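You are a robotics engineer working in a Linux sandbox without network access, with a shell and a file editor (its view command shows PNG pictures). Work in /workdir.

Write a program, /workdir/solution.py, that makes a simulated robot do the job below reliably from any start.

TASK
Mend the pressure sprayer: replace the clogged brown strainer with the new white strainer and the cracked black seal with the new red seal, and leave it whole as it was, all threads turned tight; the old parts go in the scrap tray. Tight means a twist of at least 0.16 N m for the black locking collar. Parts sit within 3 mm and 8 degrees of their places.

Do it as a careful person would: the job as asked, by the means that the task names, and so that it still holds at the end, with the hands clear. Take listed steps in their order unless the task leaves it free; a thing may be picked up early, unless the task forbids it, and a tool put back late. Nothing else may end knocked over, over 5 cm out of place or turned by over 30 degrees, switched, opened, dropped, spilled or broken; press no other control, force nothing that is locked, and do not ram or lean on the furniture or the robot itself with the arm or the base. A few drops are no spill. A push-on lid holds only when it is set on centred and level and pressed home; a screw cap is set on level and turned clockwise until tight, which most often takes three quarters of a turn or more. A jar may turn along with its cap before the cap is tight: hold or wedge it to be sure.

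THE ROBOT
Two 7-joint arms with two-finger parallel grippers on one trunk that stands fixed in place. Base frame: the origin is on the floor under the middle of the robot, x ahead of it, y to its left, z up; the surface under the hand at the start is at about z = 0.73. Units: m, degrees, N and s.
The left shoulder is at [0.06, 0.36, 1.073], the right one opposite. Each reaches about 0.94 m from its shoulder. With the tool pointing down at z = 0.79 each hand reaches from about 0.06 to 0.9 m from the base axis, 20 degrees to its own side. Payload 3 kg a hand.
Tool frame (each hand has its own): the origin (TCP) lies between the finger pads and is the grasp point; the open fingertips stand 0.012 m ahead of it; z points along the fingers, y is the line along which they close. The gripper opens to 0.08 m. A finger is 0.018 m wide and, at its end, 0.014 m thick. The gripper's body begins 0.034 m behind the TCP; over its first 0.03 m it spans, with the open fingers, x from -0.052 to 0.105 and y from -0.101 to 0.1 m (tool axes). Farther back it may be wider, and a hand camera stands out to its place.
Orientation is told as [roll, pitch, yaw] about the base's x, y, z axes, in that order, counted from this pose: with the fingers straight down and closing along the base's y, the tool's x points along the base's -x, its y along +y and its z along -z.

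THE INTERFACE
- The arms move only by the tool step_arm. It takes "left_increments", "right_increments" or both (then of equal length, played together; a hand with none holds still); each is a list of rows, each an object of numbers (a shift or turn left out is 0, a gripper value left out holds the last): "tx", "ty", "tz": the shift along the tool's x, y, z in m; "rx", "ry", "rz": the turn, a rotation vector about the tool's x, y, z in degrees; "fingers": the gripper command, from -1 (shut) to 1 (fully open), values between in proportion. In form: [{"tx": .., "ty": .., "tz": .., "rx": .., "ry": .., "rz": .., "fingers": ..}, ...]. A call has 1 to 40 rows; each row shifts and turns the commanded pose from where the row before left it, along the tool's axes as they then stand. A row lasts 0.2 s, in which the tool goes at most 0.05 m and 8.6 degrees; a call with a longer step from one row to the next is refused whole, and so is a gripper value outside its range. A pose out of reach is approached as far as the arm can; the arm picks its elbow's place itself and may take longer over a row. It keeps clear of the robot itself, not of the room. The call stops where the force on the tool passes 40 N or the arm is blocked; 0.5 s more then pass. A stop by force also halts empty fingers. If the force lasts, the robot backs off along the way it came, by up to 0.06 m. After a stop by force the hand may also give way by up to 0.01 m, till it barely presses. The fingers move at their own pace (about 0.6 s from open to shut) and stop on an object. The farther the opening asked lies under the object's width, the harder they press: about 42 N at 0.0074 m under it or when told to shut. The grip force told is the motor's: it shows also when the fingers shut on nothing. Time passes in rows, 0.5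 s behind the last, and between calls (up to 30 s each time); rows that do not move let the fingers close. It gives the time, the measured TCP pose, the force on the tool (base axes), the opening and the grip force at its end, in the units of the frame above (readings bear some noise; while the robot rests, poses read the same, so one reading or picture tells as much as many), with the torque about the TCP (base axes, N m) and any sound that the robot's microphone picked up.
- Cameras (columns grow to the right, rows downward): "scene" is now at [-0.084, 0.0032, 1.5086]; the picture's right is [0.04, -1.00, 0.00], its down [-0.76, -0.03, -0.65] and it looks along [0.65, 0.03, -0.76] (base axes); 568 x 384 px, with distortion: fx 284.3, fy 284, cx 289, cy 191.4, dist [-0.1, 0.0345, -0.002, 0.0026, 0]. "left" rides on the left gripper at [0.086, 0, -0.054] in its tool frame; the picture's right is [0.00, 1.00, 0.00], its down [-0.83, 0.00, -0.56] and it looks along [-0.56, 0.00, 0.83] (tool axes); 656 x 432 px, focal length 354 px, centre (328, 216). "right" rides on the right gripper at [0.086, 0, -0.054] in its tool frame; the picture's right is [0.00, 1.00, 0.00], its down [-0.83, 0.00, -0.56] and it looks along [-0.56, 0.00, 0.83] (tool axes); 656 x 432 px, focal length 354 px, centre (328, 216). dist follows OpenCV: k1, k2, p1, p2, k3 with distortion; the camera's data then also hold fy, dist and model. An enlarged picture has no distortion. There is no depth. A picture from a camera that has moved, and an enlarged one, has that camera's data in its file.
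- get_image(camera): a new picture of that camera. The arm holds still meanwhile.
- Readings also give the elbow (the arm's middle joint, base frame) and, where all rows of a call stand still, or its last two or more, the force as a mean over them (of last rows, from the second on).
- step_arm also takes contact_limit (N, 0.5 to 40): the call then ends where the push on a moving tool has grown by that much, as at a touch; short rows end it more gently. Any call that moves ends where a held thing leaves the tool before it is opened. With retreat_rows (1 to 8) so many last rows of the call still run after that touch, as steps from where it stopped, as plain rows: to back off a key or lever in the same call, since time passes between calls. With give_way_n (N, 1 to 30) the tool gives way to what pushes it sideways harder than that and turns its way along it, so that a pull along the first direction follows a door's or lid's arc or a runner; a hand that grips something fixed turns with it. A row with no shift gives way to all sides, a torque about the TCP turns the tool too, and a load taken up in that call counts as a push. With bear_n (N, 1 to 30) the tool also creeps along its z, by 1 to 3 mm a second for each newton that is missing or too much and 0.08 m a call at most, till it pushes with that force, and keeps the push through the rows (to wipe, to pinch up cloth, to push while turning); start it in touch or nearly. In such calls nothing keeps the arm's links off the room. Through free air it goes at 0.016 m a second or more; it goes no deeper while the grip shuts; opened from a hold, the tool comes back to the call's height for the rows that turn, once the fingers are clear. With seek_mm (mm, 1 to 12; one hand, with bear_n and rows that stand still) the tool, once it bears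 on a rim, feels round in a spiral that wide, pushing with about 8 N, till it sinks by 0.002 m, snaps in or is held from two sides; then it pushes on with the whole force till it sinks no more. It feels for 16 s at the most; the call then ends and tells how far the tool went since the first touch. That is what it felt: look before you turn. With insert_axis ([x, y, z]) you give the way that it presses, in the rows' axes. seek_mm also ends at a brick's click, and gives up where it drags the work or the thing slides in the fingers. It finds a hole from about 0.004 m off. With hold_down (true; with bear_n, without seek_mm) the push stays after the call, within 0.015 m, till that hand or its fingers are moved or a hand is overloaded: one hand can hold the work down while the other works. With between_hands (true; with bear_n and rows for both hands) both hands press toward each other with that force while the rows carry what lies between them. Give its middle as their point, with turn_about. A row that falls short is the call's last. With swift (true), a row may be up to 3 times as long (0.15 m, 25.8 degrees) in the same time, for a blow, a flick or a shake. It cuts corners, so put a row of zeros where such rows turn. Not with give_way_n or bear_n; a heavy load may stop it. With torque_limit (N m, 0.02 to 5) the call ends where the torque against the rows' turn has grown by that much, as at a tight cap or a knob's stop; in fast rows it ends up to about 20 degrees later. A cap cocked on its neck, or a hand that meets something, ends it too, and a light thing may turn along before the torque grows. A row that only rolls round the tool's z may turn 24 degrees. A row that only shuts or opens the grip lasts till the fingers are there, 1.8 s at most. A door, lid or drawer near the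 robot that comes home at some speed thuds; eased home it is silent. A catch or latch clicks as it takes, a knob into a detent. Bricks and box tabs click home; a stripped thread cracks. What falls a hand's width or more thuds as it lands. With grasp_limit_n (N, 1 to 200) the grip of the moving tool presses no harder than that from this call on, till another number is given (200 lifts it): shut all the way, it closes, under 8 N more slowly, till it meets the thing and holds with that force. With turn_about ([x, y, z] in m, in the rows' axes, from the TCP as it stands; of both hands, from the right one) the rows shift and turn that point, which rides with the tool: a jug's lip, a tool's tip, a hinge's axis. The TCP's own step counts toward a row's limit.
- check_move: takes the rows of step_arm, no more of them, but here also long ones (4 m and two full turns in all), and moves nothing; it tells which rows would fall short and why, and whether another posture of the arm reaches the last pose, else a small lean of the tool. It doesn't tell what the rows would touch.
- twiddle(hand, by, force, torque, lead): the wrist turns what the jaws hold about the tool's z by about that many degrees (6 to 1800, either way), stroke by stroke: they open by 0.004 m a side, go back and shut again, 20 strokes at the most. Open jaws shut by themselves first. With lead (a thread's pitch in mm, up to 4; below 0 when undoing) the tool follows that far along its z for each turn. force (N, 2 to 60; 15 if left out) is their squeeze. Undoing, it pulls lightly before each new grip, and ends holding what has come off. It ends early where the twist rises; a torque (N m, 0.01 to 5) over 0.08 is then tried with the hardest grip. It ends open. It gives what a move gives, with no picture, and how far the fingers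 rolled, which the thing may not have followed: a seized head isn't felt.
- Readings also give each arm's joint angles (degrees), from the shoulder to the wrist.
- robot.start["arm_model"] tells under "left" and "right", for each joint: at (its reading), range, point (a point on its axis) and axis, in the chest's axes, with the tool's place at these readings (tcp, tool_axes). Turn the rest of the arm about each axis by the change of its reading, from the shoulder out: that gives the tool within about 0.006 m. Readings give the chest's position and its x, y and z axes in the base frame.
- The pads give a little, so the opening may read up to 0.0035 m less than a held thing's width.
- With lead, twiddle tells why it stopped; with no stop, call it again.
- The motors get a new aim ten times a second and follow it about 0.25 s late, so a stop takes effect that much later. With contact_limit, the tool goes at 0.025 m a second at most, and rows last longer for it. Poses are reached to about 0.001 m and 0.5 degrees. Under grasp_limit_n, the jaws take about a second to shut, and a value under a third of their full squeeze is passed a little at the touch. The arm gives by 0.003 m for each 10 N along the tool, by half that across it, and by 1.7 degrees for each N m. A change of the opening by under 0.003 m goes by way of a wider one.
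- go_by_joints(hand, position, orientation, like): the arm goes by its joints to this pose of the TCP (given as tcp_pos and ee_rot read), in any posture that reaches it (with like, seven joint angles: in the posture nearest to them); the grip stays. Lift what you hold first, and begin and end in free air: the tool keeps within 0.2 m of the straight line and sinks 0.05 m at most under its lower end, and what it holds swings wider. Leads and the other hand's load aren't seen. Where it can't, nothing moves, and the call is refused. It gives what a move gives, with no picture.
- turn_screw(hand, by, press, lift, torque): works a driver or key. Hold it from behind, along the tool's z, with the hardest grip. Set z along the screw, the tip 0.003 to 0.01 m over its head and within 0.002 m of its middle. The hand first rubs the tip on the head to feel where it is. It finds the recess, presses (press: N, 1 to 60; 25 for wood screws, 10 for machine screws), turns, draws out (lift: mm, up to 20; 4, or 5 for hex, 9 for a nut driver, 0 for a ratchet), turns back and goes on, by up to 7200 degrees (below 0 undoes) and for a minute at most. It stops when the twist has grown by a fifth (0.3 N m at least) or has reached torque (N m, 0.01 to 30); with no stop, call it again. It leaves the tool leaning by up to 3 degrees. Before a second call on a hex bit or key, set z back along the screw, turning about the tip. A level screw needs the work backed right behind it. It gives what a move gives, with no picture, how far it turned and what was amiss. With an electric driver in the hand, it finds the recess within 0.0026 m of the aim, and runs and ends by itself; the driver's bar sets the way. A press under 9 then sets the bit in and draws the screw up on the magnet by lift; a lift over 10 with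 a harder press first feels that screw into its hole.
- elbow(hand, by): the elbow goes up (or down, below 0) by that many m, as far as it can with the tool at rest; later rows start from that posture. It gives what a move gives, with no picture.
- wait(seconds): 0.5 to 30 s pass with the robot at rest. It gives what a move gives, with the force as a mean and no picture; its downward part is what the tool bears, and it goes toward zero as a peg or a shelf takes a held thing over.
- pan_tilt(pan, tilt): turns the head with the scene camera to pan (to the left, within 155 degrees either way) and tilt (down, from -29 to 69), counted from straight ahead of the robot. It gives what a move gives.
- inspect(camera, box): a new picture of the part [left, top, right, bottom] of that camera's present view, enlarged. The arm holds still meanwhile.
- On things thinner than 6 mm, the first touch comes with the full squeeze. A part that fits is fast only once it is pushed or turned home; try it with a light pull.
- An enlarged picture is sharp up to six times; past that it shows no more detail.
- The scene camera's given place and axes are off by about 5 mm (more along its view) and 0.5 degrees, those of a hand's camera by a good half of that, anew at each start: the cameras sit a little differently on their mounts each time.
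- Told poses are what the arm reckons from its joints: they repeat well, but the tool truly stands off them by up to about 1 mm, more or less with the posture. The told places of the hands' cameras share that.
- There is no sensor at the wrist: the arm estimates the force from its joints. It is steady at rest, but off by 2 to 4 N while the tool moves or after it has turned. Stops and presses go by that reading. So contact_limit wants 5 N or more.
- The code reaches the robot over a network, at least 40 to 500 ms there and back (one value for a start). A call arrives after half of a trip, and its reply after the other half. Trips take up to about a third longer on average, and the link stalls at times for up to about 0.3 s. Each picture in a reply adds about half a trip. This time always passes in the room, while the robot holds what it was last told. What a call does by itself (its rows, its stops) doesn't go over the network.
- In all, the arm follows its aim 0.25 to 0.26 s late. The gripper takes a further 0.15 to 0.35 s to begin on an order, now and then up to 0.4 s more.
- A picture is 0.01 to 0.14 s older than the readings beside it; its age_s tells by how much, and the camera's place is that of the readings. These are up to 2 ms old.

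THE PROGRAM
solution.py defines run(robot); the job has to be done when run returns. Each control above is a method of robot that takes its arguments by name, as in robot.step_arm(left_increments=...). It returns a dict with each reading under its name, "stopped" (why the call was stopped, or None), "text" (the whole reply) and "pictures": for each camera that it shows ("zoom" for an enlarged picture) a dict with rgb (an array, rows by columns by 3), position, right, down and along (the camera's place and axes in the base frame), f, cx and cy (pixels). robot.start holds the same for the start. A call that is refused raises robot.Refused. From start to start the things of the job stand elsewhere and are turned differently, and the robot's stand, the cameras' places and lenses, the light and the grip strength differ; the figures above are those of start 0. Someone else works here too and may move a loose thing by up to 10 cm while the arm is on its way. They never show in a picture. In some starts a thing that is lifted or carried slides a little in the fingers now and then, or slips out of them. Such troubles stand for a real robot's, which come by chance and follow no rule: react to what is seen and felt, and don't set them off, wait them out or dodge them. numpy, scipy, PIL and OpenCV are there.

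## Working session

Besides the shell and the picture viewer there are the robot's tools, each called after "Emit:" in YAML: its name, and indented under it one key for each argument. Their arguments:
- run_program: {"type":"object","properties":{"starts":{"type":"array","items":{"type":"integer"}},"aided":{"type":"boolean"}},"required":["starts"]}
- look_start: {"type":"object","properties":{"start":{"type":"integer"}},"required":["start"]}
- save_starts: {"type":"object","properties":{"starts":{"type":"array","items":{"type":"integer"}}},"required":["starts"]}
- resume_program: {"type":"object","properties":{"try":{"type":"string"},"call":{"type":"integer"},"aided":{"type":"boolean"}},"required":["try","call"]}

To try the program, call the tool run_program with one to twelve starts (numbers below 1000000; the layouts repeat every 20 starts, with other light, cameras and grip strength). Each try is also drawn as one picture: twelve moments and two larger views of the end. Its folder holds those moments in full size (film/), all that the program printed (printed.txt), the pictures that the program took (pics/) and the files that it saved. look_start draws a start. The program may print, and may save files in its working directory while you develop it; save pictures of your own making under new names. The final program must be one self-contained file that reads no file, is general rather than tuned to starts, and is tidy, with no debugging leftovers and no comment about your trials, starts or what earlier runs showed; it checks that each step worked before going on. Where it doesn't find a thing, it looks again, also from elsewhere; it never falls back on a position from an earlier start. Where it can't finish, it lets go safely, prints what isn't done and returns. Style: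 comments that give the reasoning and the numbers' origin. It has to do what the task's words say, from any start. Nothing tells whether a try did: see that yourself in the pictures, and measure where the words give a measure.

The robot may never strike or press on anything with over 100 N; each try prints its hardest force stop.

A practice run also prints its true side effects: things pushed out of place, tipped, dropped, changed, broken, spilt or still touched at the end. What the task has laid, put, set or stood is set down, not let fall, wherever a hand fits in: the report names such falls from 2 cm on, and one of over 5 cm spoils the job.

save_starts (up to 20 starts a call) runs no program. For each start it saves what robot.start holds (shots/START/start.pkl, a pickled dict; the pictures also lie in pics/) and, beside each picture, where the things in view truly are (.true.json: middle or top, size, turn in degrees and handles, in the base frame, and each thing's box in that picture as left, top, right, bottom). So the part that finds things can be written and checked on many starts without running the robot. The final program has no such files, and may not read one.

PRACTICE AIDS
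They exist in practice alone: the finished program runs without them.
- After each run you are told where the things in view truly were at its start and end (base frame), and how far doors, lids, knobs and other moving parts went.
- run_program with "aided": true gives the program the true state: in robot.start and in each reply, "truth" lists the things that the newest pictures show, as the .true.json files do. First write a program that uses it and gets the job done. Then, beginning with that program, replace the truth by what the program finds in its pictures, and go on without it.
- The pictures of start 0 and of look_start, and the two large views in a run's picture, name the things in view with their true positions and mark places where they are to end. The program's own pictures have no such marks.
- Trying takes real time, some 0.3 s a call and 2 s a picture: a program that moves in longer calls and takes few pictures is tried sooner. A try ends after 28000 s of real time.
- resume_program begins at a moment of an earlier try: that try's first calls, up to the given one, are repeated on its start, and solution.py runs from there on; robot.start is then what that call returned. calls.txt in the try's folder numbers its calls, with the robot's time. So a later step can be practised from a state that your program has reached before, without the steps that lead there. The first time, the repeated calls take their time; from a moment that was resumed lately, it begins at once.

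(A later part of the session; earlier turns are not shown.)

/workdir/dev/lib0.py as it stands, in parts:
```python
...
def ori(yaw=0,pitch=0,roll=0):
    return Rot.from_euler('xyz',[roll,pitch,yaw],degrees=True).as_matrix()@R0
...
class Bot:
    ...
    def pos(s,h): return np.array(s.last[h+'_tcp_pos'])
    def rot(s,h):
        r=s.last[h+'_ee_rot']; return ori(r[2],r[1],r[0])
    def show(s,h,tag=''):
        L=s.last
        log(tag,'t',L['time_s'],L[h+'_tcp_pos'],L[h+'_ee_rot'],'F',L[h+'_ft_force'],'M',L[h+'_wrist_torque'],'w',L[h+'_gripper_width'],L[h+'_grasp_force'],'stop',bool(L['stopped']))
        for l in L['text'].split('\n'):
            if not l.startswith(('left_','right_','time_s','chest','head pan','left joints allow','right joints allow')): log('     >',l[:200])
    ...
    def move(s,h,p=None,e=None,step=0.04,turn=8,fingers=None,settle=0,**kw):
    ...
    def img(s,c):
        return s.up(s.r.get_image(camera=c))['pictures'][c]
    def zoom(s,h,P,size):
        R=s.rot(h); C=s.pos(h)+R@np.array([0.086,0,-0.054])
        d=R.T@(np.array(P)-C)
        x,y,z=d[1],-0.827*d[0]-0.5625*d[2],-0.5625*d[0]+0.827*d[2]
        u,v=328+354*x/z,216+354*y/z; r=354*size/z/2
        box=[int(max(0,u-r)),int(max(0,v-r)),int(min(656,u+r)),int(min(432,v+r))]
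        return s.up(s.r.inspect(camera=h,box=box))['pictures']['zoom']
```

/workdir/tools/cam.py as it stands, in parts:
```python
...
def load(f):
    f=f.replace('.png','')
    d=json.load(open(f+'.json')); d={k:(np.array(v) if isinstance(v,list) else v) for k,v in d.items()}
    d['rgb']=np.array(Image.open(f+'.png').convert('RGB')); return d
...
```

View /tmp/a.png

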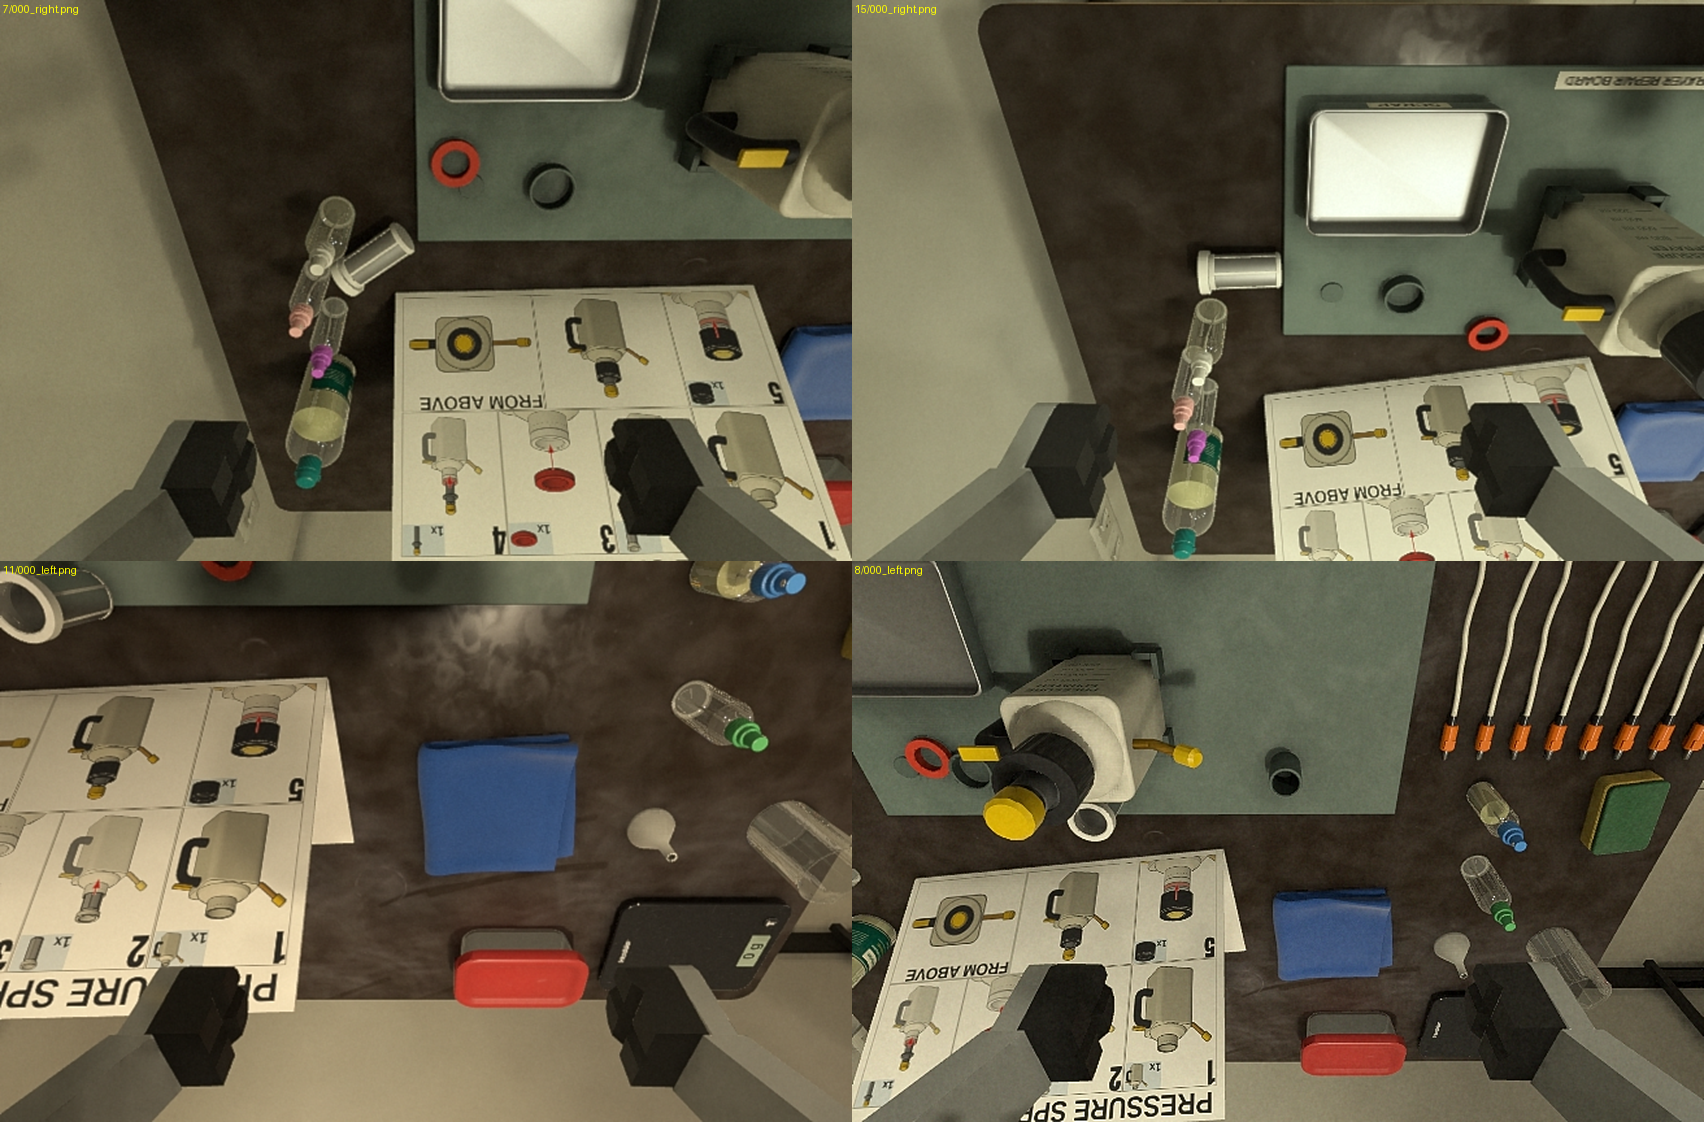

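```bash
cd /workdir
cat dev/lib0.py > solution.py; cat >> solution.py <<'EOF'
def run(robot):
    b=Bot(robot); Z=np.array([0,0,1.]); D=[]
    N=np.r_[b.T['black locking collar']['centre'][:2],0]; T=N+Z*0.95
    def keep(tag,h,p): D.append(dict(tag=tag,h=h,pic=p,pos=b.pos(h) if h!='scene' else None,rot=b.rot(h) if h!='scene' else None,q=b.last.get(h+'_joint angles'),w=b.last.get(h+'_gripper_width')))
    sc=robot.start['pictures']['scene']
    def sz(P,size):
        d=P-sc['position']; z=d@sc['along']; u=sc['cx']+sc['f']*(d@sc['right'])/z; v=sc['cy']+sc['f']*(d@sc['down'])/z; r=sc['f']*size/z/2
        return robot.inspect(camera='scene',box=[int(u-r*1.48),int(max(0,v-r)),int(u+r*1.48),int(v+r)])['pictures']['zoom']
    keep('wide','scene',sz(N+[0.1,-0.05,0.78],0.7)); keep('rightside','scene',sz(N+[0.1,-0.25,0.76],0.36)); keep('top','scene',sz(T,0.15))
    for h,s in (('right',1),('left',-1)):
        o='left' if h=='right' else 'right'
        b.move(o,[0.4,s*0.45+(0.05 if s>0 else 0),1.12],0,step=0.05)
        def view(tag,e,dist,size=0.11):
            R=ori(*e); b.move(h,T-R[:,2]*dist,e,step=0.05,turn=8.5 if len(e)>1 or b.cmd[h][1][1]!=0 or np.linalg.norm(T-R[:,2]*dist-b.cmd[h][0])>1e-6 else 23,settle=1); keep(tag,h,b.zoom(h,T,size)); b.show(h,tag)
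        view('far0',[0],0.19); keep('s_far0',h,b.img(h)); view('n0',[0],0.065); view('n90',[s*90],0.065); view('n180',[s*180],0.065); view('far180',[s*180],0.19); keep('s_far180',h,b.img(h))
        view('far90',[s*90],0.19); keep('s_far90',h,b.img(h)); view('tilt',[s*90,-40],0.08)
        if h=='right':
            for tag,p,e in (('sA',[0.14,-0.05,1.15],[90,15]),('sB',[0.2,-0.5,1.12],[90,0]),('sC',[0.2,-0.3,1.15],[0,30]),('sD',[-0.05,-0.3,1.12],[0,10])):
                b.move(h,N+p,e,step=0.05,turn=8.5,settle=1); keep(tag,h,b.img(h)); b.show(h,tag)
            for n in ('new white strainer','new red seal'):
                keep(n,h,b.zoom(h,b.T[n]['centre'],0.14))
    pickle.dump(dict(D=D,T=b.T,model=robot.start['arm_model']),open('data.pkl','wb'))
EOF
```

```text
(no output)
```

Emit:
run_program:
  starts: [7,11,15,18]
  aided: true

```text
start 7: the program ran to its end; ended at 44 s after 49 calls; force stops 0; side effects: none; picture: runs/009_start7/film.png
truly, at the start (base frame, m): new white strainer middle [0.708, -0.218, 0.751], turned -145.0 degrees; new red seal middle [0.604, -0.132, 0.744], turned 47.0 degrees; yellow-handled air pump middle [0.555, 0.14, 0.917], turned -90.0 degrees; black locking collar middle [0.555, 0.14, 0.922], turned -90.0 degrees; scrap tray top [0.483, -0.065, 0.742], turned -90.0 degrees; white spray button middle [0.662, -0.255, 0.839], slid to -0.0 (shut 0.0, open 0.005); white spray head middle [0.662, -0.255, 0.807], turned 69.0 degrees; pressure sprayer tank middle [0.555, 0.147, 0.826], turned -90.0 degrees; pink spray button middle [0.734, -0.286, 0.837], slid to -0.0 (shut 0.0, open 0.005); pink spray head middle [0.734, -0.286, 0.805], turned -144.0 degrees; white-topped spray bottle middle [0.662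, -0.255, 0.777], turned 69.0 degrees; scrap tray middle [0.483, -0.065, 0.753], turned -90.0 degrees; dip tube of the white head middle [0.662, -0.251, 0.756], turned to -0.1 degrees (shut -32.0, open 32.0); purple spray button middle [0.789, -0.273, 0.837], slid to -0.0 (shut 0.0, open 0.005); purple spray head middle [0.789, -0.273, 0.805], turned -30.0 degrees; pink-topped spray bottle middle [0.734, -0.286, 0.776], turned -144.0 degrees
truly, at the end (base frame, m): new white strainer middle [0.708, -0.218, 0.751], turned -145.0 degrees; new red seal middle [0.604, -0.132, 0.744], turned 47.0 degrees; yellow-handled air pump middle [0.555, 0.14, 0.917], turned -90.0 degrees; black locking collar middle [0.555, 0.14, 0.922], turned -90.0 degrees; scrap tray top [0.483, -0.065, 0.742], turned -90.0 degrees; pressure sprayer tank middle [0.555, 0.147, 0.826], turned -90.0 degrees; sprayer repair board middle [0.545, 0.14, 0.756], turned -90.0 degrees; scrap tray middle [0.483, -0.065, 0.753], turned -90.0 degrees; pressure sprayer leaflet middle [0.858, 0.015, 0.863], turned -89.0 degrees; orange hose coupling middle [0.597, 0.495, 0.737], turned -90.0 degrees; blue spray head middle [0.67, 0.55, 0.805], turned 0.0 degrees; white spray button middle [0.662, -0.255, 0.839], slid to -0.0 (shut 0.0, open 0.005); white suction hose middle [0.478, 0.515, 0.734]; orange hose coupling middle [0.597, 0.534, 0.737], turned -90.0 degrees; white spray head middle [0.662, -0.255, 0.807], turned 69.0 degrees; blue-topped spray bottle middle [0.67, 0.55, 0.776], turned 0.0 degrees
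truly, parts that move: white spray button slides from 0 (shut) to 5 (open) mm: -0 at the start, -0 to -0 on the way, -0 at the end; pink spray button slides from 0 (shut) to 5 (open) mm: -0 at the start, -0 to -0 on the way, -0 at the end; dip tube of the white head turns from -32 (shut) to 32 (open) degrees: -0.1 at the start, -0.1 to -0.1 on the way, -0.1 at the end; purple spray button slides from 0 (shut) to 5 (open) mm: -0 at the start, -0 to -0 on the way, -0 at the end; blue spray button slides from 0 (shut) to 5 (open) mm: -0 at the start, -0 to -0 on the way, -0 at the end; flip lid of the solution bottle turns from 0 (shut) to 150 (open) degrees: -0 at the start, -0 to -0 on the way, -0 at the end

start 11: the program ran to its end; ended at 53 s after 49 calls; force stops 0; side effects: none; picture: runs/009_start11/film.png
truly, at the start (base frame, m): new white strainer middle [0.536, 0.019, 0.78], turned -8.0 degrees; new red seal middle [0.502, 0.146, 0.744], turned 136.0 degrees; yellow-handled air pump middle [0.405, 0.14, 0.917], turned -90.0 degrees; black locking collar middle [0.405, 0.14, 0.922], turned -90.0 degrees; scrap tray top [0.333, -0.065, 0.742], turned -90.0 degrees; flip lid of the solution bottle middle [0.744, -0.289, 0.893], turned to -0.0 degrees (shut 0.0, open 150.0); teal cap middle [0.744, -0.289, 0.883], turned 160.0 degrees; purple spray button middle [0.639, -0.273, 0.837], slid to -0.0 (shut 0.0, open 0.005); pink spray button middle [0.582, -0.282, 0.837], slid to -0.0 (shut 0.0, open 0.005); purple spray head middle [0.639, -0.273, 0.805], turned -30.0 degrees; pink spray head middle [0.582, -0.282, 0.805], turned -140.0 degrees; white spray head middle [0.512, -0.255, 0.807], turned 70.0 degrees; solution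 bottle middle [0.744, -0.289, 0.808], turned 160.0 degrees; purple-topped spray bottle middle [0.639, -0.273, 0.776], turned -30.0 degrees; pink-topped spray bottle middle [0.582, -0.282, 0.776], turned -140.0 degrees; dip tube of the purple head middle [0.635, -0.274, 0.756], turned to -0.1 degrees (shut -32.0, open 32.0)
truly, at the end (base frame, m): new white strainer middle [0.536, 0.019, 0.78], turned -8.0 degrees; new red seal middle [0.502, 0.146, 0.744], turned 136.0 degrees; yellow-handled air pump middle [0.405, 0.14, 0.917], turned -90.0 degrees; black locking collar middle [0.405, 0.14, 0.922], turned -90.0 degrees; scrap tray top [0.333, -0.065, 0.742], turned -90.0 degrees; pressure sprayer tank middle [0.405, 0.147, 0.826], turned -90.0 degrees; sprayer repair board middle [0.395, 0.14, 0.756], turned -90.0 degrees; white spray button middle [0.512, -0.255, 0.839], slid to -0.0 (shut 0.0, open 0.005); white spray head middle [0.512, -0.255, 0.807], turned 70.0 degrees; scrap tray middle [0.333, -0.065, 0.753], turned -90.0 degrees; pink spray button middle [0.582, -0.282, 0.837], slid to -0.0 (shut 0.0, open 0.005); pink spray head middle [0.582, -0.282, 0.805], turned -140.0 degrees; pressure sprayer leaflet middle [0.712, 0.008, 0.863], turned -88.0 degrees; purple spray button middle [0.639, -0.273, 0.837], slid to -0.0 (shut 0.0, open 0.005); orange hose coupling middle [0.448, 0.495, 0.737], turned -90.0 degrees; white-topped spray bottle middle [0.512, -0.255, 0.777], turned 70.0 degrees
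truly, parts that move: flip lid of the solution bottle turns from 0 (shut) to 150 (open) degrees: -0 at the start, -0 to -0 on the way, -0 at the end; purple spray button slides from 0 (shut) to 5 (open) mm: -0 at the start, -0 to -0 on the way, -0 at the end; pink spray button slides from 0 (shut) to 5 (open) mm: -0 at the start, -0 to -0 on the way, -0 at the end; dip tube of the purple head turns from -32 (shut) to 32 (open) degrees: -0.1 at the start, -0.1 to -0.1 on the way, -0.1 at the end; white spray button slides from 0 (shut) to 5 (open) mm: -0 at the start, -0 to -0 on the way, -0 at the end; blue spray button slides from 0 (shut) to 5 (open) mm: -0 at the start, -0 to -0 on the way, -0 at the end; green spray button slides from 0 (shut) to 5 (open) mm: -0 at the start, -0 to -0 on the way, -0 at the end; dip tube of the white head turns from -32 (shut) to 32 (open) degrees: -0.1 at the start, -0.1 to -0.1 on the way, -0.1 at the end

start 15: the program ran to its end; ended at 40 s after 49 calls; force stops 0; side effects: none; picture: runs/009_start15/film.png
truly, at the start (base frame, m): new white strainer middle [0.644, -0.266, 0.751], turned 5.0 degrees; new red seal middle [0.736, 0.023, 0.744], turned 157.0 degrees; yellow-handled air pump middle [0.605, 0.09, 0.917], turned -90.0 degrees; black locking collar middle [0.605, 0.09, 0.922], turned -90.0 degrees; scrap tray top [0.533, -0.115, 0.742], turned -90.0 degrees; pressure sprayer tank middle [0.605, 0.097, 0.826], turned -90.0 degrees; white spray button middle [0.713, -0.305, 0.839], slid to -0.0 (shut 0.0, open 0.005); scrap tray middle [0.533, -0.115, 0.753], turned -90.0 degrees; white spray head middle [0.713, -0.305, 0.807], turned 70.0 degrees; sprayer repair board middle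 [0.595, 0.09, 0.756], turned -90.0 degrees; white-topped spray bottle middle [0.713, -0.305, 0.777], turned 70.0 degrees; pink spray button middle [0.782, -0.331, 0.837], slid to -0.0 (shut 0.0, open 0.005); dip tube of the white head middle [0.712, -0.301, 0.756], turned to -0.1 degrees (shut -32.0, open 32.0); pink spray head middle [0.782, -0.331, 0.805], turned -140.0 degrees
truly, at the end (base frame, m): new white strainer middle [0.644, -0.266, 0.751], turned 5.0 degrees; new red seal middle [0.736, 0.023, 0.744], turned 157.0 degrees; yellow-handled air pump middle [0.605, 0.09, 0.917], turned -90.0 degrees; black locking collar middle [0.605, 0.09, 0.922], turned -90.0 degrees; scrap tray top [0.533, -0.115, 0.742], turned -90.0 degrees; pressure sprayer tank middle [0.605, 0.097, 0.826], turned -90.0 degrees; sprayer repair board middle [0.595, 0.09, 0.756], turned -90.0 degrees; scrap tray middle [0.533, -0.115, 0.753], turned -90.0 degrees; pressure sprayer leaflet middle [0.915, -0.021, 0.863], turned -81.0 degrees; orange hose coupling middle [0.647, 0.445, 0.737], turned -90.0 degrees; blue spray head middle [0.72, 0.5, 0.805], turned 0.0 degrees; white suction hose middle [0.528, 0.465, 0.734]; orange hose coupling middle [0.647, 0.484, 0.737], turned -90.0 degrees; white spray button middle [0.713, -0.305, 0.839], slid to -0.0 (shut 0.0, open 0.005); blue-topped spray bottle middle [0.72, 0.5, 0.776], turned 0.0 degrees
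truly, parts that move: white spray button slides from 0 (shut) to 5 (open) mm: -0 at the start, -0 to -0 on the way, -0 at the end; pink spray button slides from 0 (shut) to 5 (open) mm: -0 at the start, -0 to -0 on the way, -0 at the end; dip tube of the white head turns from -32 (shut) to 32 (open) degrees: -0.1 at the start, -0.1 to -0.1 on the way, -0.1 at the end; blue spray button slides from 0 (shut) to 5 (open) mm: -0 at the start, -0 to -0 on the way, -0 at the end; dip tube of the purple head turns from -32 (shut) to 32 (open) degrees: -0.1 at the start, -0.1 to -0.1 on the way, -0.1 at the end; flip lid of the solution bottle turns from 0 (shut) to 150 (open) degrees: -0 at the start, -0 to -0 on the way, -0 at the end; purple spray button slides from 0 (shut) to 5 (open) mm: -0 at the start, -0 to -0 on the way, -0 at the end

start 18: the program ran to its end; ended at 61 s after 49 calls; force stops 0; side effects: none; picture: runs/009_start18/film.png
truly, at the start (base frame, m): new white strainer middle [0.5, 0.008, 0.78], turned -12.0 degrees; new red seal middle [0.482, -0.186, 0.74], turned 162.0 degrees; yellow-handled air pump middle [0.405, 0.14, 0.917], turned -90.0 degrees; black locking collar middle [0.405, 0.14, 0.922], turned -90.0 degrees; scrap tray top [0.333, -0.065, 0.742], turned -90.0 degrees; white spray button middle [0.512, -0.255, 0.839], slid to -0.0 (shut 0.0, open 0.005); white spray head middle [0.512, -0.255, 0.807], turned 70.0 degrees; pink spray button middle [0.582, -0.282, 0.837], slid to -0.0 (shut 0.0, open 0.005); purple spray button middle [0.639, -0.273, 0.837], slid to -0.0 (shut 0.0, open 0.005); pressure sprayer tank middle [0.405, 0.147, 0.826], turned -90.0 degrees; pink spray head middle [0.582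, -0.282, 0.805], turned -140.0 degrees; flip lid of the solution bottle middle [0.744, -0.289, 0.893], turned to -0.0 degrees (shut 0.0, open 150.0); purple spray head middle [0.639, -0.273, 0.805], turned -30.0 degrees; teal cap middle [0.744, -0.289, 0.883], turned 160.0 degrees; white-topped spray bottle middle [0.512, -0.255, 0.777], turned 70.0 degrees; dip tube of the white head middle [0.512, -0.251, 0.756], turned to -0.1 degrees (shut -32.0, open 32.0)
truly, at the end (base frame, m): new white strainer middle [0.5, 0.008, 0.78], turned -12.0 degrees; new red seal middle [0.482, -0.186, 0.74], turned 162.0 degrees; yellow-handled air pump middle [0.405, 0.14, 0.917], turned -90.0 degrees; black locking collar middle [0.405, 0.14, 0.922], turned -90.0 degrees; scrap tray top [0.333, -0.065, 0.742], turned -90.0 degrees; pressure sprayer tank middle [0.405, 0.147, 0.826], turned -90.0 degrees; sprayer repair board middle [0.395, 0.14, 0.756], turned -90.0 degrees; white spray button middle [0.512, -0.255, 0.839], slid to -0.0 (shut 0.0, open 0.005); white spray head middle [0.512, -0.255, 0.807], turned 70.0 degrees; pink spray button middle [0.582, -0.282, 0.837], slid to -0.0 (shut 0.0, open 0.005); scrap tray middle [0.333, -0.065, 0.753], turned -90.0 degrees; pink spray head middle [0.582, -0.282, 0.805], turned -140.0 degrees; pressure sprayer leaflet middle [0.737, 0.065, 0.863], turned -109.0 degrees; purple spray button middle [0.639, -0.273, 0.837], slid to -0.0 (shut 0.0, open 0.005); orange hose coupling middle [0.448, 0.495, 0.737], turned -90.0 degrees; white-topped spray bottle middle [0.512, -0.255, 0.777], turned 70.0 degrees
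truly, parts that move: white spray button slides from 0 (shut) to 5 (open) mm: -0 at the start, -0 to -0 on the way, -0 at the end; pink spray button slides from 0 (shut) to 5 (open) mm: -0 at the start, -0 to -0 on the way, -0 at the end; purple spray button slides from 0 (shut) to 5 (open) mm: -0 at the start, -0 to -0 on the way, -0 at the end; flip lid of the solution bottle turns from 0 (shut) to 150 (open) degrees: -0 at the start, -0 to -0 on the way, -0 at the end; dip tube of the white head turns from -32 (shut) to 32 (open) degrees: -0.1 at the start, -0.1 to -0.1 on the way, -0.1 at the end; blue spray button slides from 0 (shut) to 5 (open) mm: -0 at the start, -0 to -0 on the way, -0 at the end; green spray button slides from 0 (shut) to 5 (open) mm: -0 at the start, -0 to -0 on the way, -0 at the end
```

```bash
cd /workdir; stat -c '%n %w %y' runs/009* runs/01* runs/009*/log.txt runs/01*/log.txt | sed 's/\.[0-9]* +0000//g; s/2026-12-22//g'; grep -h '>' runs/009*/log.txt runs/01*/log.txt | grep -v times | head; ls -la runs/009*/data.pkl
```

```text
runs/009_start11  22:31:18  22:32:45
runs/009_start15  22:31:19  22:32:31
runs/009_start18  22:31:19  22:32:47
runs/009_start7  22:31:18  22:32:37
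runs/009_start11/log.txt  22:31:20  22:32:33
runs/009_start15/log.txt  22:31:20  22:32:22
runs/009_start18/log.txt  22:31:20  22:32:36
runs/009_start7/log.txt  22:31:20  22:32:27
     > taken
     > taken
     > taken
     > taken
     > taken
     > taken
     > taken
     > taken
     > taken
     > taken
-rw-r--r-- 1 agent agent 24086965 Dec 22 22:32 runs/009_start11/data.pkl
-rw-r--r-- 1 agent agent 24086531 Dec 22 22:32 runs/009_start15/data.pkl
-rw-r--r-- 1 agent agent 24086715 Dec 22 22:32 runs/009_start18/data.pkl
-rw-r--r-- 1 agent agent 24086327 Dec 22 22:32 runs/009_start7/data.pklstat: cannot statx 'runs/01*': No such file or directory
stat: cannot statx 'runs/01*/log.txt': No such file or directory
grep: runs/01*/log.txt: No such file or directory
```

```bash
cd /workdir
grep -h '>' runs/009*/log.txt | grep -v 'times\|taken' | head; python3 -c "
import pickle,numpy as np,cv2
d=pickle.load(open('runs/009_start7/data.pkl','rb'))
ims=[]
for e in d['D'][:20]:
    i=cv2.resize(e['pic']['rgb'],(426,280),interpolation=cv2.INTER_AREA); cv2.putText(i,e['tag'],(5,15),0,0.5,(255,255,0)); ims.append(i)
cv2.imwrite('/tmp/a.png',np.vstack([np.hstack(ims[i:i+4]) for i in range(0,20,4)])[...,::-1]); print(cv2.__version__)
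"
```

```text
4.12.0
```

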